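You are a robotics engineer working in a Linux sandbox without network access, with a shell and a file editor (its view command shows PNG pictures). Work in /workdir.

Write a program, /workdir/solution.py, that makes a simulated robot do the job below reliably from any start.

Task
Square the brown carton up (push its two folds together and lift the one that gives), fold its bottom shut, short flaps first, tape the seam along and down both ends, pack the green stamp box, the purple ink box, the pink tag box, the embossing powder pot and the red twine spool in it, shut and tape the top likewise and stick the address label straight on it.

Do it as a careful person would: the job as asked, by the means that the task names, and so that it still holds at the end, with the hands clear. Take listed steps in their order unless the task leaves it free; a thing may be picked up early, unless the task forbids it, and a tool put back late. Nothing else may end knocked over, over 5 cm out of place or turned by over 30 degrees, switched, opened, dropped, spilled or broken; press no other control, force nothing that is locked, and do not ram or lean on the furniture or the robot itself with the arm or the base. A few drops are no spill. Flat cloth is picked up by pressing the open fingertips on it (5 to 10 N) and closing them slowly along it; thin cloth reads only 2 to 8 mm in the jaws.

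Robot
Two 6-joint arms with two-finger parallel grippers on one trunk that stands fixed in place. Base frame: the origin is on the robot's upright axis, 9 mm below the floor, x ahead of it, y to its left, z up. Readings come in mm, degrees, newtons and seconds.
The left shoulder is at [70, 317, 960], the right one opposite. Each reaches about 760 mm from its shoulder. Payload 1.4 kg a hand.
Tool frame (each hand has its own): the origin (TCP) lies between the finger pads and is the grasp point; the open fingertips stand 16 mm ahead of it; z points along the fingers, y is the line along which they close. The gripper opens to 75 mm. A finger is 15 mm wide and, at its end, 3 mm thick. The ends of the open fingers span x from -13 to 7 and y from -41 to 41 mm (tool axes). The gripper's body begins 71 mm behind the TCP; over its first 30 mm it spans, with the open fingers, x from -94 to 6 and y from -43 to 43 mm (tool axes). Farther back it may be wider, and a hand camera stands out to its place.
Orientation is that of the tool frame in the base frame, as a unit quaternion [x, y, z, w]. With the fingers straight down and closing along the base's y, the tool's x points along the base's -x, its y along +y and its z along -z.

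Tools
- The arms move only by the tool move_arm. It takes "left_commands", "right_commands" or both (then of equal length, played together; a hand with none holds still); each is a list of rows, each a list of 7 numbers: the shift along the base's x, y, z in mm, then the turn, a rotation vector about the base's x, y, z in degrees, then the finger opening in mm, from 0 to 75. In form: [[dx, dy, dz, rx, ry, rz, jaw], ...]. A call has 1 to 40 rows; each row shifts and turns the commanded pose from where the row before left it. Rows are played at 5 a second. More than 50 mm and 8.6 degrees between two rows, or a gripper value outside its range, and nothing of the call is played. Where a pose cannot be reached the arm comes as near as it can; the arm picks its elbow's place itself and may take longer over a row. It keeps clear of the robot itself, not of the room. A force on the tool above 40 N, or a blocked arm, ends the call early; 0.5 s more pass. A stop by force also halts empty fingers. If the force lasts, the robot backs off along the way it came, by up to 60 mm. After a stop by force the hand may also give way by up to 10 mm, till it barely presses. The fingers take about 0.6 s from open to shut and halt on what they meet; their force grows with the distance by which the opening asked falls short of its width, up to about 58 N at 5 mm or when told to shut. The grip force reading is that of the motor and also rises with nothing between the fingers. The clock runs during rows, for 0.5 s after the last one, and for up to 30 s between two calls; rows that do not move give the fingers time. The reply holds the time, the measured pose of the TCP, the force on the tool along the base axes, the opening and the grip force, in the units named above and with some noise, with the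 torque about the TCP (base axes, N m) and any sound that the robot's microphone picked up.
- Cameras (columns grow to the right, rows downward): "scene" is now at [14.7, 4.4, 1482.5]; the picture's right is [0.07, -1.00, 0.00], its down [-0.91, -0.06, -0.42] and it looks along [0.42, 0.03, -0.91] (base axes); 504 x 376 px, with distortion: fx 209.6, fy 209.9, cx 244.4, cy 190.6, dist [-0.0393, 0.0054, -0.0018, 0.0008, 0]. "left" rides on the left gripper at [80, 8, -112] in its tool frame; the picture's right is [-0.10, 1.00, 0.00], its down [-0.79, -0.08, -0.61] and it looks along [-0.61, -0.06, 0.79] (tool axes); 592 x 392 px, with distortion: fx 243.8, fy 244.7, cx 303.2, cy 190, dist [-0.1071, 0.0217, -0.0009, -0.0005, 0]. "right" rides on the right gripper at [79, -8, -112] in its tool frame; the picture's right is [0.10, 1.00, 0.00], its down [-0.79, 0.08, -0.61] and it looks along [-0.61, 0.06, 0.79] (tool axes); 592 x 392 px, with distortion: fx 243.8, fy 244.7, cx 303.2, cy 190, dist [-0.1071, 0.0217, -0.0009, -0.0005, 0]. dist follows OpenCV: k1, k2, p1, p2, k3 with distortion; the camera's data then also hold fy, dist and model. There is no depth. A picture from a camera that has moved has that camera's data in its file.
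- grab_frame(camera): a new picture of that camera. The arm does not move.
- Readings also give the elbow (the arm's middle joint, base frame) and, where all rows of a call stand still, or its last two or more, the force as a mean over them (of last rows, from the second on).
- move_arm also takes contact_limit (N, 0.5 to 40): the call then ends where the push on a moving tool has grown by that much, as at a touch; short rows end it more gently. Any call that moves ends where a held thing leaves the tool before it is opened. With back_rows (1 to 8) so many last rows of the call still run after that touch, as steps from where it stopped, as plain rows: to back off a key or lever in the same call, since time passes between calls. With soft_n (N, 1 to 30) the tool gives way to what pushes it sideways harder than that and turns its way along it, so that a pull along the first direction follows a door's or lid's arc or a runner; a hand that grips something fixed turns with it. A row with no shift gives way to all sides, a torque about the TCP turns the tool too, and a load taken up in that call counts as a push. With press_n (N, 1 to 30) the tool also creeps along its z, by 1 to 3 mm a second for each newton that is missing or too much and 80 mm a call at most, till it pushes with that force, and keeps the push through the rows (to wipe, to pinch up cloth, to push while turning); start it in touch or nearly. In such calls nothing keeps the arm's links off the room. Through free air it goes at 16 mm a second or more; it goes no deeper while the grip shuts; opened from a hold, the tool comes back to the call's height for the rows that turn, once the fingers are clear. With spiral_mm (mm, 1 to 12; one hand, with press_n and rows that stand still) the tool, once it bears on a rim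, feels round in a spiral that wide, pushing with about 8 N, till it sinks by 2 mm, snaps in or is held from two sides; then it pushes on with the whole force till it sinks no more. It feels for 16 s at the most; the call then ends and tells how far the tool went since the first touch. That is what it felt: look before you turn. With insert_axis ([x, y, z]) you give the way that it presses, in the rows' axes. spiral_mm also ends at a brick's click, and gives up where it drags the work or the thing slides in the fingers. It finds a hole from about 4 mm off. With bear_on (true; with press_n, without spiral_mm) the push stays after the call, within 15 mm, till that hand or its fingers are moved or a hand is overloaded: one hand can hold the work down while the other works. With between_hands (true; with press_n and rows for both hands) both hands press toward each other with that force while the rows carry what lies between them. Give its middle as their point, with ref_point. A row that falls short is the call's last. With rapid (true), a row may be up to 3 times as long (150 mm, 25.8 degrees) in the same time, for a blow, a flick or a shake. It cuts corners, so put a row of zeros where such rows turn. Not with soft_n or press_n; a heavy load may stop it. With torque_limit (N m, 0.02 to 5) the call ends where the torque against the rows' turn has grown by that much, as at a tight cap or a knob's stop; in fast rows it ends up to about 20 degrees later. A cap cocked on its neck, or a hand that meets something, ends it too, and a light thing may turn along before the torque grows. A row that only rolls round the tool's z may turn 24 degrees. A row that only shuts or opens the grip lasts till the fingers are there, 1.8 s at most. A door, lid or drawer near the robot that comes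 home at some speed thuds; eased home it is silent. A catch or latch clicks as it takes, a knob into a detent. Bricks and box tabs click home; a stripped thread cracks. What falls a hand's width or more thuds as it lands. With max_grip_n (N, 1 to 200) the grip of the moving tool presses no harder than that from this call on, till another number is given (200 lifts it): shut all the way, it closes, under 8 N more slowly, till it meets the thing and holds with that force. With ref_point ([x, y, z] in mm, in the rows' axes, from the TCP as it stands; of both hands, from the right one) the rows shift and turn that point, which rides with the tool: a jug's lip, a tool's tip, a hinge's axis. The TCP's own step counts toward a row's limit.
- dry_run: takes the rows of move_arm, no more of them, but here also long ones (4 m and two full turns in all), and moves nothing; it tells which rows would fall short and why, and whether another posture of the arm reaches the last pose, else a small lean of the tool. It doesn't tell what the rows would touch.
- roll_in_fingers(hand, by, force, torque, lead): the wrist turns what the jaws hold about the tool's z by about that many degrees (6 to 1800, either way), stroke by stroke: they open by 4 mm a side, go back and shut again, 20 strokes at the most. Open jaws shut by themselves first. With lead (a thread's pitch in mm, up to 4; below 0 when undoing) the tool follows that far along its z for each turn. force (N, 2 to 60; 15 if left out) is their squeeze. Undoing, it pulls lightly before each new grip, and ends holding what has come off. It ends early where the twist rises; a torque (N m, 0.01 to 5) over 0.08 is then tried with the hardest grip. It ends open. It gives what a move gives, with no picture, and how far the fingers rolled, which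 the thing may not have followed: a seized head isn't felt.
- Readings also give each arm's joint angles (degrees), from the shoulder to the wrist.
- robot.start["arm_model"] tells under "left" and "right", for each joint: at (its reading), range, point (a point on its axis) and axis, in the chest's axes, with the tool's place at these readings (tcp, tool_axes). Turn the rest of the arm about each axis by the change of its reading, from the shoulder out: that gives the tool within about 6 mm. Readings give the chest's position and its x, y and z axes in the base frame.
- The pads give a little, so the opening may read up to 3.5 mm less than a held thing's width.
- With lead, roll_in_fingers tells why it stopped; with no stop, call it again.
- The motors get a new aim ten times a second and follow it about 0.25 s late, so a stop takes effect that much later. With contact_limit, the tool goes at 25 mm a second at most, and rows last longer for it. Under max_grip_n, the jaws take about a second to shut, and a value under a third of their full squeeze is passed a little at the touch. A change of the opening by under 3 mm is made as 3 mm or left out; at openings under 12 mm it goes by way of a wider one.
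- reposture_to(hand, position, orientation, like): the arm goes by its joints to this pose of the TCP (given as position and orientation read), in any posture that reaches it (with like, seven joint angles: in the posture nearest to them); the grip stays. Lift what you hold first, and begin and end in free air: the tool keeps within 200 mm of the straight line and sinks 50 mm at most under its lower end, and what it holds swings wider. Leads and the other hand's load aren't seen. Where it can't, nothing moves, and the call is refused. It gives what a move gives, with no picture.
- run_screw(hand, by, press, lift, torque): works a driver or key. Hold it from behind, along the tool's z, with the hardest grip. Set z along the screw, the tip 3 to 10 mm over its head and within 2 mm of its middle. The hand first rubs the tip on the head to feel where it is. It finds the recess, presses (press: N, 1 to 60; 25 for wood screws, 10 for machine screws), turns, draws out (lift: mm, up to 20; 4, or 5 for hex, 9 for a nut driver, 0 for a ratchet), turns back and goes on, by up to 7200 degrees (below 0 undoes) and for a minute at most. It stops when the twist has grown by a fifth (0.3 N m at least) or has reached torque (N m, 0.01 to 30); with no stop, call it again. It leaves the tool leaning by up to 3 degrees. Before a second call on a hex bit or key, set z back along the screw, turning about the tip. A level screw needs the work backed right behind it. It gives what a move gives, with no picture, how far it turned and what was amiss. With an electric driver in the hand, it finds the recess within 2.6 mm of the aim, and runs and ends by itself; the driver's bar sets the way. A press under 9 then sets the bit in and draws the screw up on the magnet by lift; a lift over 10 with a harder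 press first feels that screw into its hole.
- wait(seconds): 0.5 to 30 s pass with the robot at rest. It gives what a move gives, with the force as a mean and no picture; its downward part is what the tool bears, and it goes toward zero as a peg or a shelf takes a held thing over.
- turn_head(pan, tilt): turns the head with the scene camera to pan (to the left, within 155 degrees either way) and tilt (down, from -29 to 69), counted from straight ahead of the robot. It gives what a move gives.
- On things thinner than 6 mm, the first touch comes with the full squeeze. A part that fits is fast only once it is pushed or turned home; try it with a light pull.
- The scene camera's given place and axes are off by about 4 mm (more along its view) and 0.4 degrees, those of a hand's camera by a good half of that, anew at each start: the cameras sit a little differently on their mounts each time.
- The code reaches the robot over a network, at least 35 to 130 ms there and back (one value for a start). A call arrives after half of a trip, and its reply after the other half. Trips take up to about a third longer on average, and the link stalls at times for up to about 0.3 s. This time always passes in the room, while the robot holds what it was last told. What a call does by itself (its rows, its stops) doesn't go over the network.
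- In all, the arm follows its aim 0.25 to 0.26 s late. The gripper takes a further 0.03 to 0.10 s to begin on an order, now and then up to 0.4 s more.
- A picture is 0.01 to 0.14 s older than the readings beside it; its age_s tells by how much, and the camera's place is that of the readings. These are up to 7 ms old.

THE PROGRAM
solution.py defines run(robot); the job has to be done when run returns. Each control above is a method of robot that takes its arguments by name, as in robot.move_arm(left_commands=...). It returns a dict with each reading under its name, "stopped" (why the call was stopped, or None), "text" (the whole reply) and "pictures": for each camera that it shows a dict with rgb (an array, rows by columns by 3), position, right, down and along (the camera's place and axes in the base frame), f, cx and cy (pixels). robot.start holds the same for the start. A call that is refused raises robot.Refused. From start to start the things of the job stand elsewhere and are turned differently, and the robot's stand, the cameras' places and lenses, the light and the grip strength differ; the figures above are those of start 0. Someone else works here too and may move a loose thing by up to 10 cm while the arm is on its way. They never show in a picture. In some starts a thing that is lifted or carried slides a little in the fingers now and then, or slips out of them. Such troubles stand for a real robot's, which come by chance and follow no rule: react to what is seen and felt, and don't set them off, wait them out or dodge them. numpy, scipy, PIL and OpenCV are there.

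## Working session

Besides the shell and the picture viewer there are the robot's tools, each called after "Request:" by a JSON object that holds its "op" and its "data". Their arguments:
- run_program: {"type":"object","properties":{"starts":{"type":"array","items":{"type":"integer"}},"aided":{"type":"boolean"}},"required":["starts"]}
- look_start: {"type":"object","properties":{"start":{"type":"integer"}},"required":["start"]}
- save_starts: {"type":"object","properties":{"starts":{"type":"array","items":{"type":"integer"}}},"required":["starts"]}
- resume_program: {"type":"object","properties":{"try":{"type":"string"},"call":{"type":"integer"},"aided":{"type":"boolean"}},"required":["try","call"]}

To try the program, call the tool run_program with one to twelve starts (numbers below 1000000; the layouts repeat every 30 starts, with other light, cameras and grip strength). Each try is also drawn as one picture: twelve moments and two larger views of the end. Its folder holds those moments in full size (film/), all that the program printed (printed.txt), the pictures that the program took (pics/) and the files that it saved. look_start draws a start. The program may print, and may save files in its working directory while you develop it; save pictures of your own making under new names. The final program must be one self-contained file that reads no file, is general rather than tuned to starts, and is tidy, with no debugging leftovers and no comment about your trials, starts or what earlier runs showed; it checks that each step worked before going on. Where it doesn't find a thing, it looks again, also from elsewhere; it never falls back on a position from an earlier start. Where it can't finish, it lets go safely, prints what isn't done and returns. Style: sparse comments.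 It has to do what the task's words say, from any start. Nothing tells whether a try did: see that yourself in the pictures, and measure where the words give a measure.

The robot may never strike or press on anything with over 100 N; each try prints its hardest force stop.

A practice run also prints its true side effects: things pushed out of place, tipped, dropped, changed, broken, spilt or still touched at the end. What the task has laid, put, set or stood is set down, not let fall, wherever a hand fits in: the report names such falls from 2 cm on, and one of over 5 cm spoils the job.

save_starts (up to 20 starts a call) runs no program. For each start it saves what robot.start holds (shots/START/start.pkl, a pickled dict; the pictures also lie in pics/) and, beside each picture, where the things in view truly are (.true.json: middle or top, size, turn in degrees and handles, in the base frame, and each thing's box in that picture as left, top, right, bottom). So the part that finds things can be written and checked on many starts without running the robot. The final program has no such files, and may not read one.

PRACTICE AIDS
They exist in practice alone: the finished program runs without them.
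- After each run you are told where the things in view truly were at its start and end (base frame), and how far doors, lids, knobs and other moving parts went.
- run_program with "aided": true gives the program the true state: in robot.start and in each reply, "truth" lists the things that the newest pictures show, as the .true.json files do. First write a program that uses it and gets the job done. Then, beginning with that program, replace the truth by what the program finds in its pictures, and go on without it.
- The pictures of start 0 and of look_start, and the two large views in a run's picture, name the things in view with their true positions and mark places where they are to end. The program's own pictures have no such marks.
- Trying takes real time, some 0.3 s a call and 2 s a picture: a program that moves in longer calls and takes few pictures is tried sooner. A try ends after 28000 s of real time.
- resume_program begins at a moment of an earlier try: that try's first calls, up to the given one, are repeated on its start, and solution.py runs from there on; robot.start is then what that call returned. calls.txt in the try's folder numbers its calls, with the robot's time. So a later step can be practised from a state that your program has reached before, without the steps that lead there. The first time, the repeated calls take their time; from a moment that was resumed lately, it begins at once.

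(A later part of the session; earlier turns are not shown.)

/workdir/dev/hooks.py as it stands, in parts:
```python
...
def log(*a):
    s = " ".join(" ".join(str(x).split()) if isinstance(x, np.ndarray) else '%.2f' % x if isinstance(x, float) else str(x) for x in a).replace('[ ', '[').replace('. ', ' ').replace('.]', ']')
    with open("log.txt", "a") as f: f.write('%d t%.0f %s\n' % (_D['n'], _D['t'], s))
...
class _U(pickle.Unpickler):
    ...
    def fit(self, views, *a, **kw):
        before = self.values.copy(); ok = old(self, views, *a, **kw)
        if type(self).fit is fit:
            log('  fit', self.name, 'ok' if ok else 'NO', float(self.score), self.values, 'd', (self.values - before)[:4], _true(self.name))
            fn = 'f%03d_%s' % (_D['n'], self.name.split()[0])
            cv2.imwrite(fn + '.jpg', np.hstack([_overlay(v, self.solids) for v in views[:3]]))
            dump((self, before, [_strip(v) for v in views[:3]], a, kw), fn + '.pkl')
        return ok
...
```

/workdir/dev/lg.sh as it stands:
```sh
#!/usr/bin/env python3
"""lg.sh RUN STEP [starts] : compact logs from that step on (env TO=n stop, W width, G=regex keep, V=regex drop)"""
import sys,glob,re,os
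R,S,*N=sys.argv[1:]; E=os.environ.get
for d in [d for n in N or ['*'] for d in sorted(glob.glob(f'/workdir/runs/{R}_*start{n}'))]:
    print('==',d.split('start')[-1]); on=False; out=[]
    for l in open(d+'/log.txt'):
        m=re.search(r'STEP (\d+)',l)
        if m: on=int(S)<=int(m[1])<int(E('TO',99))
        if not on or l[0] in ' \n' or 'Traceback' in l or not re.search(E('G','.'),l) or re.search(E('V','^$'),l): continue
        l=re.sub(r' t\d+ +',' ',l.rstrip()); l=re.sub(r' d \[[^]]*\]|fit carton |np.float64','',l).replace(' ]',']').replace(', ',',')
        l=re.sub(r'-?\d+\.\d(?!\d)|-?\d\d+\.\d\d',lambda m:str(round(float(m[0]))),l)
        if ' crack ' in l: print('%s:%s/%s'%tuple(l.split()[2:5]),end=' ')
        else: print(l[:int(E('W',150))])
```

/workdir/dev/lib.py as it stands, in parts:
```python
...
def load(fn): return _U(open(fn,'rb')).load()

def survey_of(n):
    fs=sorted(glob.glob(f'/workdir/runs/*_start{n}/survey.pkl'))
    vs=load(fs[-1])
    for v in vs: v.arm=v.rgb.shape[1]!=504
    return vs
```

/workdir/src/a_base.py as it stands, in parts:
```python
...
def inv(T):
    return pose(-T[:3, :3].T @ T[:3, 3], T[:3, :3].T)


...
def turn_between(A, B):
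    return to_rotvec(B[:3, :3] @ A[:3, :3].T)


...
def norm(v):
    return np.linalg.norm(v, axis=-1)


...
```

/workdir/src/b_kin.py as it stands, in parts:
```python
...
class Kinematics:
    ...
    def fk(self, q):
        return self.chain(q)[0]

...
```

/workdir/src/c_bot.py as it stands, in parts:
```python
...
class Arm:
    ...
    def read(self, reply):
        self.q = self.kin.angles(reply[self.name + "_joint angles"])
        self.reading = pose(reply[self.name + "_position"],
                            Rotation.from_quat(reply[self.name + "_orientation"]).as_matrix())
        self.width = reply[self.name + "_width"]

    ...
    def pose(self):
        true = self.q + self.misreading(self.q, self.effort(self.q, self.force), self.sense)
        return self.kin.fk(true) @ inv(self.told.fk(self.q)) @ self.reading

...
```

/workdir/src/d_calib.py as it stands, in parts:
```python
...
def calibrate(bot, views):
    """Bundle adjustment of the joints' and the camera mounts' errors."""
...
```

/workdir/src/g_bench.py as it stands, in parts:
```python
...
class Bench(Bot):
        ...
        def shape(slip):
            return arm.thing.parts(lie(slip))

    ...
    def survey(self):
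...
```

```bash
cd /workdir && W=130 dev/lg.sh 066 8 42 | awk '$1<572' ; W=130 dev/lg.sh 066 6 43 | awk '$1>372 && $1<400'
```

```text
434 STEP 8 tape its top
434 place 0.36 [12 0 0 0]
436 ok 0.69 [442 66 726 94 0 83 46 97 44] BT=45 FT=45 LT=86 RT=86
439 clamp [0 112 0] [4 -111 -1]
441 ok 0.79 [457 71 726 49 1 84 44 97 44] BT=45 FT=45 LT=86 RT=86
443 ok 0.81 [457 71 726 49 0 84 44 98 44] BT=45 FT=45 LT=86 RT=86
446 clamp [-4 79 -2] [-2 -78 -6]
448 ok 0.79 [462 72 726 34 0 84 44 98 44] BT=45 FT=45 LT=86 RT=86
451 fit tape gun ok 0.56 [471 -152 755 16] [([477,-150,759],16)]
459 ok 0.76 [462 71 725 34 1 85 44 98 45] BB=90 BT=45 FT=45 LT=86 RT=86
461 gauge 0.49 [-4 0 1 0 2 1]
462 holder [-76 -38 9]
465 !! {'heard': 'rip,rip'}
465 tack [76 -4 9] rip,ripsnaprip,rip
467 !! {'heard': 'rip,rip,rip,rip'}
467 end [-97 -1 10]
470 ok 0.58 [456 69 726 31 1 89 89 89 89] BT=90 FT=90
471 gauge 0.51 [-1 0 -1 0 1 -1]
474 !! {'heard': 'rip,rip,rip,snap,rip'}
474 wall (-58,30,7) [-125 0 -60] [109 -0 -29] rip,rip,rip,snap,rip
475 !! {'heard': 'snap'}
475 wall (-58,56,0) [-130 1 -59] [110 1 -32] rip,rip,rip,snap,ripsnap
479 ok 0.72 [450 67 724 31 0 89 78 89 85] BT=90 FB=90 FT=90
480 taped 1.00 [57 56 55 54 53 52 52 51 50 49 49 47 47 47 46 46 43 43]
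480 taped 1.00 [53 56 58 61 63 64 65]
483 gauge 0.62 [1 -1 0 0 0 0]
490 ok 0.78 [449 67 726 31 1 89 78 89 85] BB=90 BT=90 FB=90 FT=90
493 clamp [0 82 -3] [6 -79 -4]
495 ok 0.68 [463 66 726 -42 1 89 79 89 86] BB=90 BT=90 FB=90 FT=90
497 ok 0.70 [464 66 726 -43 0 89 79 89 86] BB=90 BT=90 FB=90 FT=90
500 clamp [1 112 -3] [4 -111 -4]
502 ok 0.67 [460 68 726 -132 1 89 80 89 85] BB=90 BT=90 FB=90 FT=90
504 ok 0.75 [460 68 726 -132 0 89 81 89 85] BB=90 BT=90 FB=90 FT=90
507 clamp [-6 80 0] [-0 -78 1]
509 ok 0.82 [459 71 726 -146 0 89 82 89 85] BB=89 BT=90 FB=89 FT=90
512 fit tape gun ok 0.57 [471 -151 754 15] [([477,-149,759],16)]
520 ok 0.58 [405 121 724 -127 0 89 83 89 84] BT=90 FB=89 FT=90
523 ok 0.59 [406 120 724 -127 0 89 85 89 83] BT=90 FB=89 FT=90
525 gauge 0.18 [-2 0 -1 -0 2 0]
528 tack [-149 -11 -65] rip,rip,rip,snap,ripsnap
529 end [-149 -6 -46]
532 ok 0.71 [418 110 726 -118 1 89 88 89 88] BT=90 FT=90
533 gauge 0.14 [-5 0 3 0 7 1]
536 wall (-58,30,7) [-117 2 -55] [101 1 -29]
537 wall (-58,30,0) [-122 -2 -59] [103 0 -27]
539 ok 0.63 [411 92 726 -133 0 89 88 89 87] BT=90 FT=90
540 gauge 0.11 [-1 0 -2 0 0 0]
543 wall (-58,30,7) [-69 -29 10] [81 0 -28]
544 wall (-58,30,0) [-96 -10 -10] [102 0 -28]
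546 ok 0.54 [384 65 726 -144 1 89 87 89 86] BT=90 FT=90
547 gauge 0.13 [-2 0 -2 0 1 0]
550 wall (-58,30,7) [-69 -7 -8] [77 0 -30]
551 wall (-58,30,0) [-116 8 -55] [102 0 -28]
554 wall (-58,56,0) [-125 9 -60] [103 -1 -27]
558 ok 0.62 [386 2 724 -169 -1 89 83 89 80] [394,3,738] -169 BB=89 BT=90 FT=90
559 taped 1.00 [60 60 59 59 58 57 58 58 57 56 56 55 54 54 54 52 52 52 51 55]
559 taped 1.00 [22 11 4 1 0 2 6]
559 TROUBLE the tape does not stick
562 ok 0.47 [389 2 725 -170 1 89 84 89 81] [394,3,738] -169 BB=89 BT=90 FT=90
564 gauge 0.11 [-4 0 -1 0 9 0]
567 tack [-179 -68 -105]
568 end [-164 -57 -79]
571 NO 0.24 [389 2 726 -170 1 89 89 89 89] BT=90 FT=90
375 fit embossing powder pot ok 0.59 [469 72 743 64] [([474,79,763],37)]
378 fit red twine spool NO 0.17 [567 421 741 -13] [([565,427,763],-13)]
385 fit red twine spool ok 0.52 [567 422 740 -13] [([565,427,763],-13)]
385 plan red twine spool 0.06 [0 10 0] [-3 -64 6]
392 TROUBLE the red twine spool cannot be gripped
395 fit red twine spool NO 0.16 [567 422 740 -13] [([565,423,763],-13)]
```

```bash
cd /workdir && sed -n 511,526p runs/066_start42/calls.txt | cut -c1-150; python3 -c "
import cv2,numpy as np
d='runs/066_start42/'
a=[cv2.imread(d+f) for f in ('g461.jpg','g525.jpg')]
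b=[cv2.imread(d+f) for f in ('f512_tape.jpg','f520_carton.jpg')]
cv2.imwrite('v/m.png',cv2.resize(np.vstack([np.hstack(a),np.hstack(b)]),None,fx=.85,fy=.85,interpolation=cv2.INTER_AREA))"
```

```text
511 1028.3 s grab_frame
512 1028.4 s grab_frame
513 1030.4 s move_arm
514 1031.3 s move_arm
515 1032.9 s move_arm
516 1034.1 s move_arm
517 1036.3 s move_arm
518 1042.7 s move_arm
519 1042.8 s grab_frame
520 1043.0 s grab_frame
521 1045.5 s move_arm
522 1045.6 s grab_frame
523 1045.8 s grab_frame
524 1046.6 s grab_frame
525 1046.7 s grab_frame
526 1047.9 s move_arm
```

View /workdir/v/m.png

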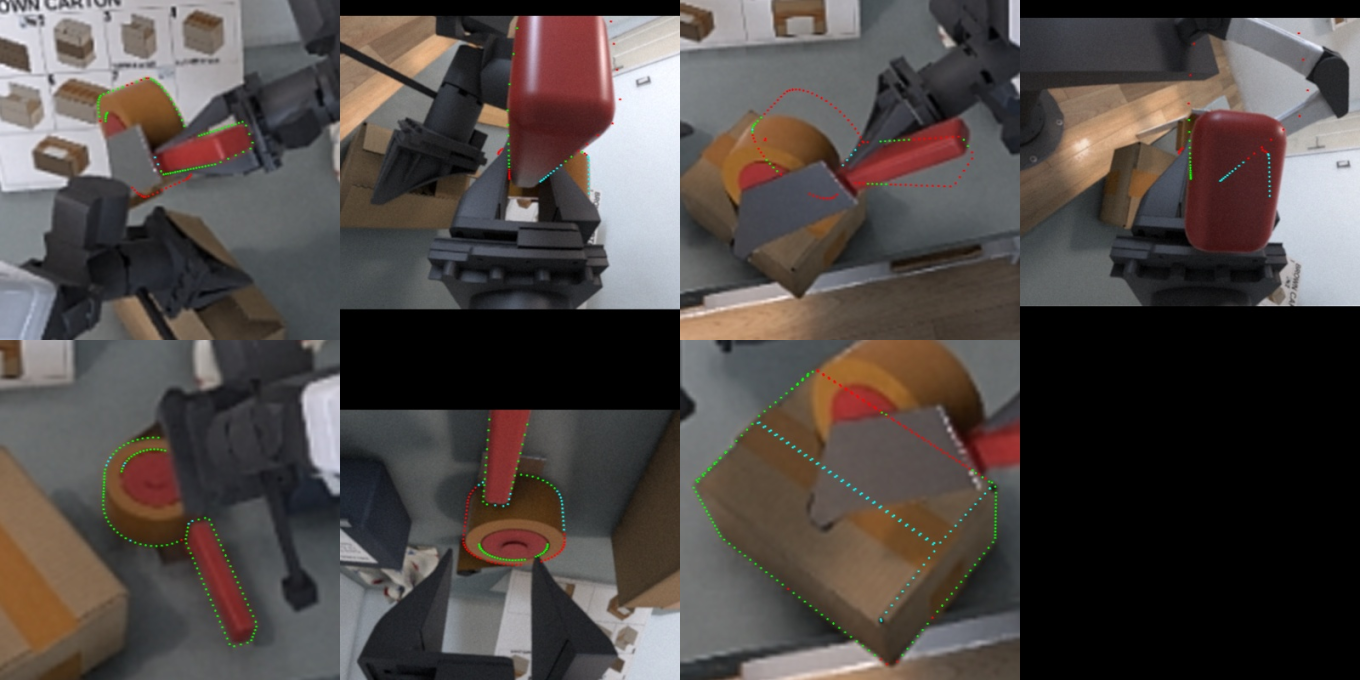

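```bash
cd /workdir; for d in 062_start61 063_start33 063_start27 066_start41 066_start45; do echo == $d; grep -n "tape gun\|gauge" runs/$d/log.txt | grep -B2 -A3 "TROUBLE the tape gun slip" | cut -d: -f2- | cut -c1-170; done; grep -A6 "^197" runs/062_start61/log.txt | cut -c1-150; W=150 dev/lg.sh 066 6 43 | awk '$1>384 && $1<394'; sed -n 386,392p runs/066_start43/calls.txt
```

```text
== 062_start61
59 t52   fit tape gun ok 0.77 [453.1 -166.6 767.2 8.3] d [11.6 -0.6 -1.2 8.3] 
192 t334   fit tape gun ok 0.67 [453.5 -166 767.3 8.2] d [0.8 0.4 0.5 0.1] [([457.0, -167.0, 774.0], 8.0)]
197 t341   TROUBLE the tape gun slipped out of the fingers
200 t343   fit tape gun ok 0.67 [469.6 -259.1 766.5 34.7] d [-3 -99.2 -0.8 26.5] [([473.0, -261.0, 774.0], 35.0)]
203 t345   fit tape gun ok 0.69 [469.2 -259.7 767.8 35.7] d [-0.4 -0.6 1.3 1 ] [([473.0, -261.0, 774.0], 35.0)]
213 t358   gauge 0.50 [0.9 0 9.2 -0.2 4.2 0.5]
== 063_start33
565 t1059   gauge 0.54 [4.7 -0.8 -0.9 -0.2 0 1.6]
573 t1073   gauge 0.50 [-3.7 -0 0.4 -0.8 0.6 0.1]
579 t1094   TROUBLE the tape gun slipped out of the fingers
582 t1095   fit tape gun ok 0.60 [433.2 -343.2 758.4 -9.3] d [-24 -67.5 -1 1.3] [([432.0, -347.0, 763.0], -9.0)]
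585 t1097   fit tape gun ok 0.65 [432 -343.4 759.4 -9 ] d [-1.2 -0.2 1 0.3] [([432.0, -347.0, 763.0], -9.0)]
595 t1109   gauge 0.56 [3.1 -0.9 -0.6 0 -0.1 2.1]
== 063_start27
508 t975   gauge 0.68 [2.2 -1 1 0.4 -1 -1.2]
551 t1062   fit tape gun ok 0.65 [288.9 -396.5 776.8 -13.4] d [-0.2 -2 -0.2 -0.1] [([289.0, -395.0, 779.0], -13.0)]
557 t1075   TROUBLE the tape gun slipped out of the fingers
560 t1077   fit tape gun NO 0.30 [334.6 -283.6 776.8 -13.4] d [0 0 0 0] [([211.0, -353.0, 782.0], 44.0)]
567 t1084   fit tape gun NO 0.26 [334.6 -283.6 776.8 -13.4] d [0 0 0 0] 
572 t1090   fit tape gun NO 0.27 [334.6 -283.6 776.8 -13.4] d [0 0 0 0] 
== 066_start41
234 t454   gauge 0.66 [-1.5 -0.1 -0.5 -0.5 -0.3 -1.1]
457 t906   fit tape gun ok 0.58 [401 -264.6 773.1 -8.1] d [2.4 -0.5 0.1 -0.8] [([402.0, -267.0, 776.0], -8.0)]
462 t914   TROUBLE the tape gun slipped out of the fingers
465 t915   fit tape gun ok 0.60 [386.8 -292.7 773 -5.6] d [-36 -29.6 -0.1 2.5] [([387.0, -295.0, 776.0], -6.0)]
468 t918   fit tape gun ok 0.60 [385.6 -292.6 773.4 -5.6] d [-1.2 0.1 0.4 0 ] [([387.0, -295.0, 776.0], -6.0)]
478 t931   gauge 0.53 [-1.2 -0.4 3.1 -0.7 1.4 0.8]
== 066_start45
234 t442   gauge 0.67 [0.1 -0.3 -0.7 0.8 0.1 -1.2]
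446 t873   fit tape gun ok 0.67 [405.6 -255.7 757 -9.7] d [4.9 0.8 0.4 -0 ] [([410.0, -260.0, 760.0], -10.0)]
451 t881   TROUBLE the tape gun slipped out of the fingers
454 t882   fit tape gun ok 0.57 [376.7 -364.6 756.6 18.6] d [-48 -112.2 -0.4 28.3] [([381.0, -370.0, 760.0], 19.0)]
457 t885   fit tape gun ok 0.59 [376.8 -365.1 757.6 19.4] d [0.1 -0.6 1 0.8] [([381.0, -370.0, 760.0], 19.0)]
467 t898   gauge 0.56 [-0.7 -0.1 2 -1.3 -0.3 1.7]
197 t341   !! {'stopped': 'stopped in row 8 (right hand): the held thing left the tool; the commanded pose is now the measured one', 'stopped in row 8
197 t341   TROUBLE the tape gun slipped out of the fingers
200 t343   fit tape gun ok 0.67 [469.6 -259.1 766.5 34.7] d [-3 -99.2 -0.8 26.5] [([473.0, -261.0, 774.0], 35.0)]
203 t345   fit tape gun ok 0.69 [469.2 -259.7 767.8 35.7] d [-0.4 -0.6 1.3 1 ] [([473.0, -261.0, 774.0], 35.0)]
211 t358   fit carton ok 0.75 [451.6 56.4 739.8 32.1 -0.1 83.9 43.2 85.9 41 ] d [-0.4 0.3 0.5 -0.3] [458.0, 56.0, 916.0] -148 BB=42 FB=44 LB=86 RB=86
213 t358   gauge 0.50 [0.9 0 9.2 -0.2 4.2 0.5]
214 t363   holder [-75.8 -33.5 8.1]
217 t368   !! {'heard': 'rip'}
385 fit red twine spool ok 0.52 [567 422 740 -13] [([565,427,763],-13)]
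385 plan red twine spool 0.06 [0 10 0] [-3 -64 6]
392 TROUBLE the red twine spool cannot be gripped
386 720.6 s move_arm
387 721.4 s move_arm
388 722.1 s move_arm
389 723.7 s move_arm
390 728.7 s move_arm
391 730.0 s move_arm
392 732.4 s move_arm
```

```bash
cd /workdir && ls runs/066_start43/f3[789]*.jpg; python3 -c "
import cv2,numpy as np
d='runs/066_start43/'
a=[cv2.imread(d+f) for f in ('f378_red.jpg','f385_red.jpg','f395_red.jpg')]
a=[np.pad(x,((0,0),(0,1200-x.shape[1]),(0,0))) for x in a]
cv2.imwrite('v/m.png',cv2.resize(np.vstack(a[:2]),None,fx=.8,fy=.8,interpolation=cv2.INTER_AREA))"
```

```text
runs/066_start43/f375_embossing.jpg
runs/066_start43/f378_red.jpg
runs/066_start43/f385_red.jpg
runs/066_start43/f395_red.jpg
```

View /workdir/v/m.png

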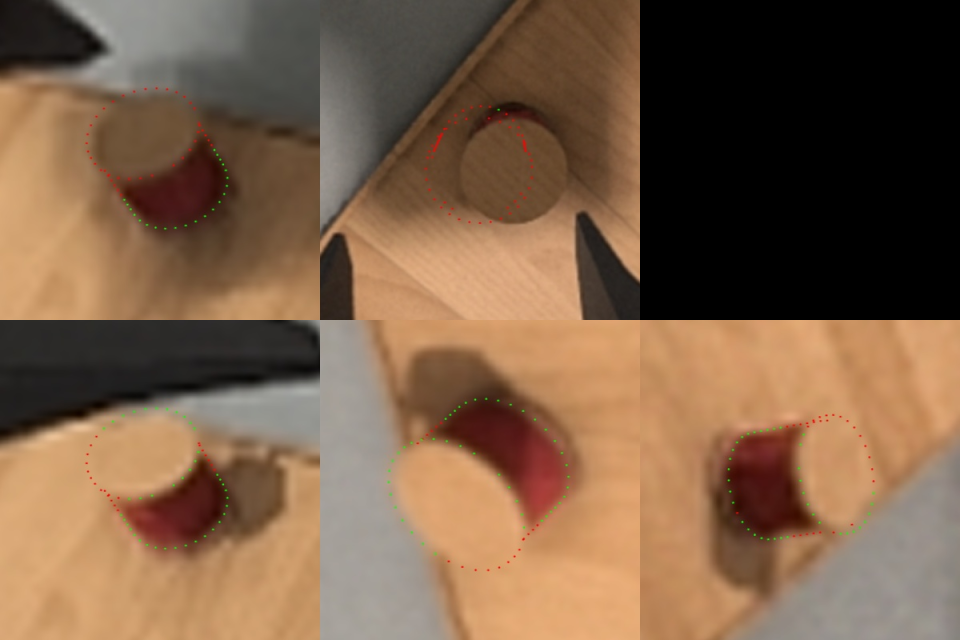

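```bash
cd /workdir && sed -n 1,183p src/d_calib.py
```

```text
# ---------------------------------------------------------------- self-calibration

HAND_CAMERA_ERROR = vec(2, 2, 3, 0.2, 0.2, 0.2)
HEAD_CAMERA_ERROR = vec(3, 3, 5, 0.4, 0.4, 0.4)
JOINT_ERROR = vec(0.4, 0.4, 0.4, 2.5, 2, 2.2)
STAND_ERROR = vec(10, 4, 3, 0.5, 0.5, 0.01)


def camera_pose(picture):
    R = np.column_stack([picture["right"], picture["down"], picture["along"]])
    return pose(picture["position"], Rotation.from_matrix(R).as_matrix())


class View:
    """A picture, with the camera's place and the part of it that the robot hides."""

    def __init__(self, bot, name, picture):
        self.rgb, self.dist = picture["rgb"], np.array(picture["dist"], float)
        self.K = np.array([[picture["f"], 0, picture["cx"]], [0, picture["fy"], picture["cy"]], [0, 0, 1]])
        self.told = camera_pose(picture)
        self.bot, self.arm = bot, getattr(bot, name, None)
        if self.arm:
            self.q = self.arm.told.solve(self.told @ inv(self.arm.camera))[0]
            self.seat = inv(self.arm.told.fk(self.q)) @ self.told
            self.sense, self.effort = self.arm.sense, self.arm.effort(self.q, self.arm.force)
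        self.place()
        self.balls = np.vstack([arm.balls(bare=True) for arm in bot.arms])

    def place(self, scatter=0):
        arm = self.arm
        if arm:
            self.true_q = self.q + arm.misreading(self.q, self.effort, self.sense) + scatter
            self.pose = arm.kin.fk(self.true_q) @ self.seat @ arm.mount
        else:
            self.pose = self.told @ self.bot.mount
        self.eye = self.pose[:3, 3]

    def project(self, points):
        """Pixels; points behind the camera or far to its side land outside the picture."""
        c = (points - self.eye) @ self.pose[:3, :3]
        depth = np.maximum(c[..., 2], norm(c[..., :2]) / 2.2)
        x, y = c[..., 0] / depth, c[..., 1] / depth
        k1, k2, p1, p2, k3 = self.dist
        r2 = x * x + y * y
        k = 1 + r2 * (k1 + r2 * (k2 + r2 * k3)) + 2 * (p1 * y + p2 * x)
        return np.stack([x * k + p2 * r2, y * k + p1 * r2], -1) * self.K.diagonal()[:2] + self.K[:2, 2]

    def straighten(self, pixels):
        pixels = np.array(pixels, float).reshape(-1, 1, 2)
        return cv2.undistortPointsIter(pixels, self.K, self.dist, None, None, (3, 30, 1e-8))[:, 0]

    def rays(self, pixels):
        xy = self.straighten(pixels)
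        rays = np.c_[xy, np.ones(len(xy))] @ self.pose[:3, :3].T
        return rays / norm(rays)[:, None]

    def on_level(self, pixels, z):
        rays = self.rays(pixels)
        return self.eye + rays * (z - self.eye[2]) / np.minimum(rays[:, 2:], -1e-3)

    @cached_property
    def colours(self):
        return Colours(self.rgb)

    @cached_property
    def clear(self):
        height, width = self.rgb.shape[:2]
        free = self.sees(self.eye + 1500 * self.rays(grid(range(2, height, 4), range(2, width, 4))[:, ::-1]))
        return cv2.resize(np.uint8(free).reshape(len(range(2, height, 4)), -1), (width, height)) > 0

    def sees(self, points, border=4):
        pixels = self.project(points)
        inside = ((pixels > border) & (pixels < np.array(self.rgb.shape[1::-1]) - 1 - border)).all(-1)
        rays, centres = points - self.eye, self.balls[:, :3] - self.eye
        length = norm(rays)[..., None]
        along = rays / length @ centres.T
        hidden = (dot(centres, centres) - along ** 2 < (self.balls[:, 3] + 1) ** 2) & (along < length - 8) & (along > 45)
        return inside & ~hidden.any(-1)


def features(view):
    sift = cv2.SIFT_create(nfeatures=1300, contrastThreshold=0.018, enable_precise_upscale=True)
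    keys, marks = sift.detectAndCompute(cv2.cvtColor(view.rgb, cv2.COLOR_RGB2GRAY), None)
    if len(keys) < 10:
        return np.zeros((0, 2)), np.zeros((0, 128))
    pixels = [key.pt for key in keys]
    free = view.sees(view.eye + 1500 * view.rays(pixels))
    return view.straighten(pixels)[free], np.sqrt(marks / marks.sum(1, keepdims=True))[free]


def sightings(views):
    """Rows of (landmark, view, x, y) for the features that three views or more share."""
    found = [features(view) for view in views]
    spots = np.vstack([np.c_[np.full(len(xy), i), xy] for i, (xy, _) in enumerate(found)])
    spots, ids = np.unique(spots, axis=0, return_inverse=True)
    ids = np.split(ids.ravel(), np.cumsum([len(xy) for xy, _ in found]))
    links = []
    for i, j in itertools.combinations(range(len(views)), 2):
        if min(len(ids[i]), len(ids[j])) < 12 or norm(views[i].eye - views[j].eye) < 40:
            continue
        distance = 1 - found[i][1] @ found[j][1].T
        best, nearest = distance.argmin(1), np.partition(distance, 1, axis=1)
        a = np.flatnonzero((distance.argmin(0)[best] == np.arange(len(best))) & (nearest[:, 0] < 0.66 * nearest[:, 1]))
        if len(a) >= 12:
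            _, fits = cv2.findEssentialMat(found[i][0][a], found[j][0][best[a]], np.eye(3), cv2.USAC_MAGSAC, 0.999, 0.005)
            if fits is not None and fits.sum() >= 11:
                links.append(np.c_[ids[i][a], ids[j][best[a]]][fits[:, 0] > 0])
    if not links:
        raise Failed("the cameras see nothing in common")
    links = np.vstack(links).T
    group = connected_components(coo_matrix((np.ones(links.shape[1]), tuple(links)), (len(spots),) * 2))[1]
    size = np.bincount(group)
    distinct = np.bincount(np.unique(np.c_[group, spots[:, 0]], axis=0)[:, 0].astype(int))
    keep = ((size >= 3) & (size == distinct))[group]
    return np.unique(group[keep], return_inverse=True)[1], spots[keep, 0].astype(int), spots[keep, 1:]


def summed(index, values, count):
    total = np.zeros((count,) + values.shape[1:])
    np.add.at(total, index, values)
    return total


def apply_errors(bot, views, errors):
    """Sets the errors in the robot's model; gives each camera's pose and how it moves with them."""
    rows, owners = errors.reshape(-1, 6), (*bot.arms, bot)
    for owner, error in zip(owners, rows):
        owner.mount = pose(error[:3], from_rotvec(error[3:]))
    for arm, offset, stand in zip(bot.arms, rows[3:5], rows[5:7]):
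        arm.offset, arm.kin.base, arm.kin.stand = offset, arm.told.base + stand[:3], from_rotvec(stand[3:])
    slopes = np.zeros((len(views), len(rows), 6, 6))
    for i, view in enumerate(views):
        view.place(rows[7 + i])
        owner = owners.index(view.arm or bot)
        slopes[i, owner] = np.kron(np.eye(2), view.pose[:3, :3])
        if view.arm:
            _, points, dirs, _ = view.arm.kin.chain(view.true_q)
            slopes[i, [3 + owner, 7 + i]] = np.c_[np.radians(np.cross(dirs, view.eye - points)), dirs].T
            slopes[i, 5 + owner] = np.eye(6)
            slopes[i, 5 + owner, :3, 3:] = np.radians(np.cross(np.eye(3), view.eye - points[0])).T
    return np.array([view.pose for view in views]), slopes.transpose(0, 2, 1, 3).reshape(6 * len(views), -1)


def calibrate(bot, views):
    """Bundle adjustment of the joints' and the camera mounts' errors."""
    mark, seen_by, xy = sightings(views)
    marks, count, focal = mark.max() + 1, len(views), 245
    spread = np.r_[HAND_CAMERA_ERROR, HAND_CAMERA_ERROR, HEAD_CAMERA_ERROR, JOINT_ERROR, JOINT_ERROR,
                   STAND_ERROR, STAND_ERROR, [0.06] * (6 * count)]
    errors = np.zeros(len(spread))
    T = apply_errors(bot, views, errors)[0][seen_by]
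    rays = np.einsum("nij,nj->ni", T[:, :3, :3], np.c_[xy, np.ones(len(xy))])
    rays /= norm(rays)[:, None]
    across = 1.001 * np.eye(3) - rays[:, :, None] * rays[:, None]
    points = np.linalg.solve(summed(mark, across, marks),
                             summed(mark, across @ (T[:, :3, 3] + 500 * rays)[..., None], marks))[..., 0]
    for step in range(18):
        T, slopes = apply_errors(bot, views, errors)
        R, reach = T[seen_by, :3, :3], points[mark] - T[seen_by, :3, 3]
        c = np.einsum("nji,nj->ni", R, reach)
        depth = np.maximum(c[:, 2:], 30)
        miss = focal * (c[:, :2] / depth - xy)
        scale = max(0.6, 20 * 0.7 ** step)
        weight = 2 * (c[:, 2] > 30) / (scale ** 2 + dot(miss, miss))
        by_point = (focal / depth)[:, None] * np.swapaxes(R[:, :, :2] - R[:, :, 2:] * (c[:, :2] / depth)[:, None], 1, 2)
        J = np.concatenate([by_point, -by_point, np.radians(np.cross(by_point, reach[:, None])), miss[..., None]], 2)
        H = weight[:, None, None] * np.swapaxes(J, 1, 2) @ J
        of_point, of_view = summed(mark, H[:, :3], marks), summed(seen_by, H[:, 3:9], count)
        V = np.linalg.inv(of_point[:, :, :3] * (1 + 1e-4 * np.eye(3)) + 1e-6 * np.eye(3))
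        W, WV = np.zeros((2, count, 6, marks, 3))
        W[seen_by, :, mark], WV[seen_by, :, mark] = H[:, 3:9, :3], H[:, 3:9, :3] @ V[mark]
        W, WV = W.reshape(6 * count, -1), WV.reshape(6 * count, -1)
        reduced = block_diag(*of_view[:, :, 3:9]) - WV @ W.T
        pull = of_view[:, :, 9].ravel() - WV @ of_point[:, :, 9].ravel()
        change = -np.linalg.solve(slopes.T @ reduced @ slopes + np.diag(spread ** -2), slopes.T @ pull + errors / spread ** 2)
        errors = errors + change
        points -= np.einsum("mij,mj->mi", V, of_point[:, :, 9] + (slopes @ change @ W).reshape(-1, 3))
    apply_errors(bot, views, errors)
    log("  sightings", np.sum(norm(miss) < 1.5), len(miss))
    if np.sum(norm(miss) < 1.5) < max(300, len(miss) / 2):
        raise Failed("the cameras do not agree with each other")
```

```bash
cd /workdir && cat > dev/t51.py <<'E'
exec(open('dev/lib.py').read())
import copy
for d in sorted(glob.glob('runs/066_*'))+sorted(glob.glob('runs/063_*')):
    out=[]
    for f in sorted(glob.glob(d+'/f*.pkl')):
        if not f.split('_')[-1][:-4] in ('green','purple','pink','embossing','red'): continue
        th,before,views,a,kw=load(f)
        if len(views)!=2: continue
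        for v in views: v.arm=v.rgb.shape[1]!=504
        A,B=copy.copy(th),copy.copy(th); A.spread=B.spread=th.spread*(1,1,0,1)
        A.fit(views[:1],25,10); B.fit(views[1:],25,10)
        e=norm(A.values[:2]-B.values[:2])
        out.append('%s %.0f'%(th.name[:2],e)+('' if e<5 else ' (%s %.2f %.2f d%s q%s)'%(f.split('/')[-1][:4],A.score,B.score,(B.values-A.values)[:2].round().astype(int),views[1].q.round().astype(int))))
    print(d[5:],'|'.join(out),flush=True)
E
OMP_NUM_THREADS=1 python3 dev/t51.py 2>&1 | tr -s ' '
```

```text
066_start29 pu 3|pi 3|em 1|re 2|gr 2
066_start39 pu 1|pi 1|em 2|re 2|gr 1
066_start40 pu 10 (f318 0.47 0.77 d[-7 7] q[15 63 35 79 -7 58])|pu 2|pi 16 (f351 0.52 0.73 d[-7 15] q[ 19 65 34 56 16 -24])|pi 16 (f354 0.53 0.76 d[-6 14] q[ 20 65 34 58 16 -24])|pi 2|em 5 (f387 0.60 0.80 d[-2 5] q[14 53 54 83 10 57])|re 8 (f405 0.25 0.24 d[-4 7] q[ 35 60 42 80 -8 -103])|gr 7 (f423 0.74 0.82 d[-4 5] q[ 5 55 50 82 5 48])
066_start41 pu 0|pi 0|em 0|re 2|gr 1
066_start42 pu 1|pi 0|em 1|re 1|gr 1
066_start43 pu 8 (f309 0.63 0.75 d[-8 -1] q[20 65 34 81 -1 32])|pu 3|pi 9 (f342 0.63 0.75 d[-9 -2] q[10 63 40 86 4 21])|em 8 (f360 0.75 0.54 d[-6 -4] q[21 65 34 58 0 2])|re 2|re 7 (f395 0.26 0.11 d[2 7] q[ 21 65 33 82 -8 -104])|re 4|re 9 (f429 0.26 0.12 d[-9 0] q[ 20 66 33 83 -8 -104])
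066_start44 pu 0|pi 0|em 1|re 1|gr 1
066_start45 pu 0|pi 0|em 1|re 0|gr 0
063_start27 pu 1|pu 1|pi 1|pi 1|em 1|re 1|gr 1|gr 0
063_start28 pu 2|pi 1|em 2|re 0|gr 2
063_start29 pu 1|pi 1|em 0|re 1|gr 0
063_start30 pu 2|pu 1|pi 1|em 1|re 1|re 1|re 2|gr 0|gr 1
063_start33 pu 1|pu 1|pi 1|pi 1|em 1|em 1|re 0|gr 2|gr 1
063_start35 pu 1|pi 1|em 2|re 1|gr 1
063_start38 pu 1|pu 0|pi 2|pi 0|em 1|re 0|gr 1|gr 1
063_start67 pu 0|pi 3|em 1|re 0|gr 6 (f400 0.56 0.67 d[5 1] q[ 41 62 38 74 -2 -51])
```

```bash
cd /workdir && cat > dev/t52.py <<'E'
exec(open('dev/lib.py').read())
import inspect
src=open('src/d_calib.py').read(); src=src[src.index('def calibrate'):].replace('[0.06] * (6 * count)','np.concatenate([getattr(v,"sp",[0.06]*6) for v in views])').replace('    log("  sightings"','    return errors,seen_by,norm(miss)<1.5\n    log("  sightings"')
exec(src)
d=sys.argv[1]
job=load(d+'/state6.pkl')[0]
sv=load(d+'/survey.pkl')
def own(v):
    v.bot=job; v.arm=None
    if v.rgb.shape[1]!=504: v.arm=min(job.arms,key=lambda a: norm((a.told.fk(v.q)@v.seat-v.told)[:3,3]))
ex=[]
for f in sorted(glob.glob(d+'/f*.pkl')):
    if not f.split('_')[-1][:-4] in ('green','purple','pink','embossing','red'): continue
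    th,before,views,a,kw=load(f)
    if len(views)==2: v=views[1]; v.f=f; v.sp=[1.5]*6; ex.append(v)
for v in sv+ex: own(v)
old=[v.pose for v in ex]
e,by,ok=calibrate(job,sv+ex)
print(e.reshape(-1,6)[:7])
for i,v in enumerate(ex):
    k=len(sv)+i; c=inv(v.arm.camera)
    print(v.f[-18:],ok[by==k].sum(),v.q.round(),'dq',e.reshape(-1,6)[7+k],'tcp',(v.pose@c-old[i]@c)[:3,3],'rot',turn_between(old[i],v.pose))
E
export OMP_NUM_THREADS=1; (python3 dev/t52.py runs/066_start40 > /tmp/a 2>&1 &  python3 dev/t52.py runs/066_start43 > /tmp/b 2>&1; wait); cat /tmp/a /tmp/b | tr -s ' '
```

```text
[[ -0.7 -0.8 1.2 0.2 -0. -0. ]
 [ 0.4 -0.1 2.4 -0.3 0. -0. ]
 [ 1.1 -3. -3.1 -0.1 0.6 0.1]
 [ 0.3 0.1 0.3 -5.3 -1.9 -1.4]
 [ -0.1 0.2 -0.2 -0.6 -1. -2.1]
 [-16.1 0.3 -0. 0.2 -0.3 0. ]
 [ -1.6 1.7 -2.6 -0.1 -0.4 -0. ]]
40/f318_purple.pkl 43 [15. 63. 35. 79. -7. 58.] dq [-0.8 1.3 -0.8 -0.9 -0.1 -0.3] tcp [ 3.4 -6.8 -5.9] rot [ 0.1 -0.6 -0.6]
40/f333_purple.pkl 29 [ 0. 29. 100. 63. 8. 43.] dq [ 0.1 -0.6 0.7 -0.6 -0.2 0.3] tcp [-3.8 -0.2 0.7] rot [-0.2 -0.7 -0.2]
rt40/f351_pink.pkl 48 [ 19. 65. 34. 56. 16. -24.] dq [-1.3 1.7 -1.5 -0.5 0.4 -0.4] tcp [ 5.4 -10.2 -5.3] rot [ 0.4 -0.6 -0.7]
rt40/f354_pink.pkl 49 [ 20. 65. 34. 58. 16. -24.] dq [-1.2 1.3 -0.7 -0.9 0.3 -0.4] tcp [ 5. -9.9 -5.3] rot [ 0.3 -0.6 -0.7]
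rt40/f369_pink.pkl 29 [ 2. 25. 105. 59. 5. 45.] dq [ 0.1 -0.5 0.6 -0.3 -0.2 0.3] tcp [-4.2 -0.3 1.2] rot [-0.1 -0.5 -0.2]
f387_embossing.pkl 29 [14. 53. 54. 83. 10. 57.] dq [-0.3 0.1 0. -0.3 -0.2 -0.1] tcp [-0.9 -3. -0.1] rot [ 0. -0.5 -0.2]
art40/f405_red.pkl 9 [ 35. 60. 42. 80. -8. -103.] dq [-0.5 -1. 0.3 1.1 -0.1 0.3] tcp [-4.4 -6.9 9.3] rot [-0.1 -0.1 -0.8]
t40/f423_green.pkl 49 [ 5. 55. 50. 82. 5. 48.] dq [-0.4 0.2 0.5 -1. -0.1 0.1] tcp [-0.6 -3.4 -2.5] rot [ 0.1 -0.6 -0.6]
[[ 1.3 -2.6 2.4 0.1 -0. -0. ]
 [ 3.4 -0.2 1. -0.1 0.1 -0. ]
 [ -1.2 0.4 3.5 -0.2 0.5 0.3]
 [ 0.1 -0.4 0.1 -5.5 -1.5 2.2]
 [ 0.1 0.5 -0.2 5.1 -1.4 0.4]
 [-20.6 -1.3 3.6 -0.2 0.2 0. ]
 [ 16.6 -0.8 -2.3 0. -0.7 0. ]]
43/f309_purple.pkl 41 [20. 65. 34. 81. -1. 32.] dq [ 0.3 2.3 -2.7 -0.7 -0.2 -0.6] tcp [ 8.7 3.4 -6.6] rot [ 0.1 -1. 1. ]
43/f324_purple.pkl 3 [27. 39. 85. 68. 8. 38.] dq [-0.2 -0.1 -0.1 -0.1 -0.1 0. ] tcp [ 2.9 -2.1 1.7] rot [ 0. -0.2 -0.1]
rt43/f342_pink.pkl 45 [10. 63. 40. 86. 4. 21.] dq [ 0.6 2.7 -3.8 0.1 -0.2 -0.1] tcp [ 9.4 4.6 -6.5] rot [-0. -0.9 0.8]
f360_embossing.pkl 42 [21. 65. 34. 58. -0. 2.] dq [ 0.2 2.7 -3.4 -0.2 0.6 -1. ] tcp [ 7.9 4.8 -5.3] rot [ 0.4 -0.8 1.3]
art43/f378_red.pkl 10 [ 21. 65. 33. 82. -8. -104.] dq [-0.2 1.4 -0.9 -1.7 1.1 -0.8] tcp [ 7.4 3.7 -7.9] rot [ 1.4 -0.6 0.8]
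art43/f395_red.pkl 4 [ 21. 65. 33. 82. -8. -104.] dq [ 0.6 1.6 -0.9 -1.8 0.3 0. ] tcp [ 5.6 8.6 -8.4] rot [ 0.7 -0.9 0.7]
art43/f412_red.pkl 9 [ 21. 66. 33. 83. -9. -104.] dq [ 0.1 1.1 -0.5 -1.5 0.9 -0.7] tcp [ 5.6 5. -6.6] rot [ 1.1 -0.5 0.8]
art43/f429_red.pkl 9 [ 20. 66. 33. 83. -8. -104.] dq [-0.3 1.2 -0.8 -1.6 1.1 -0.9] tcp [ 7.2 2.7 -7.1] rot [ 1.4 -0.6 0.8]
```

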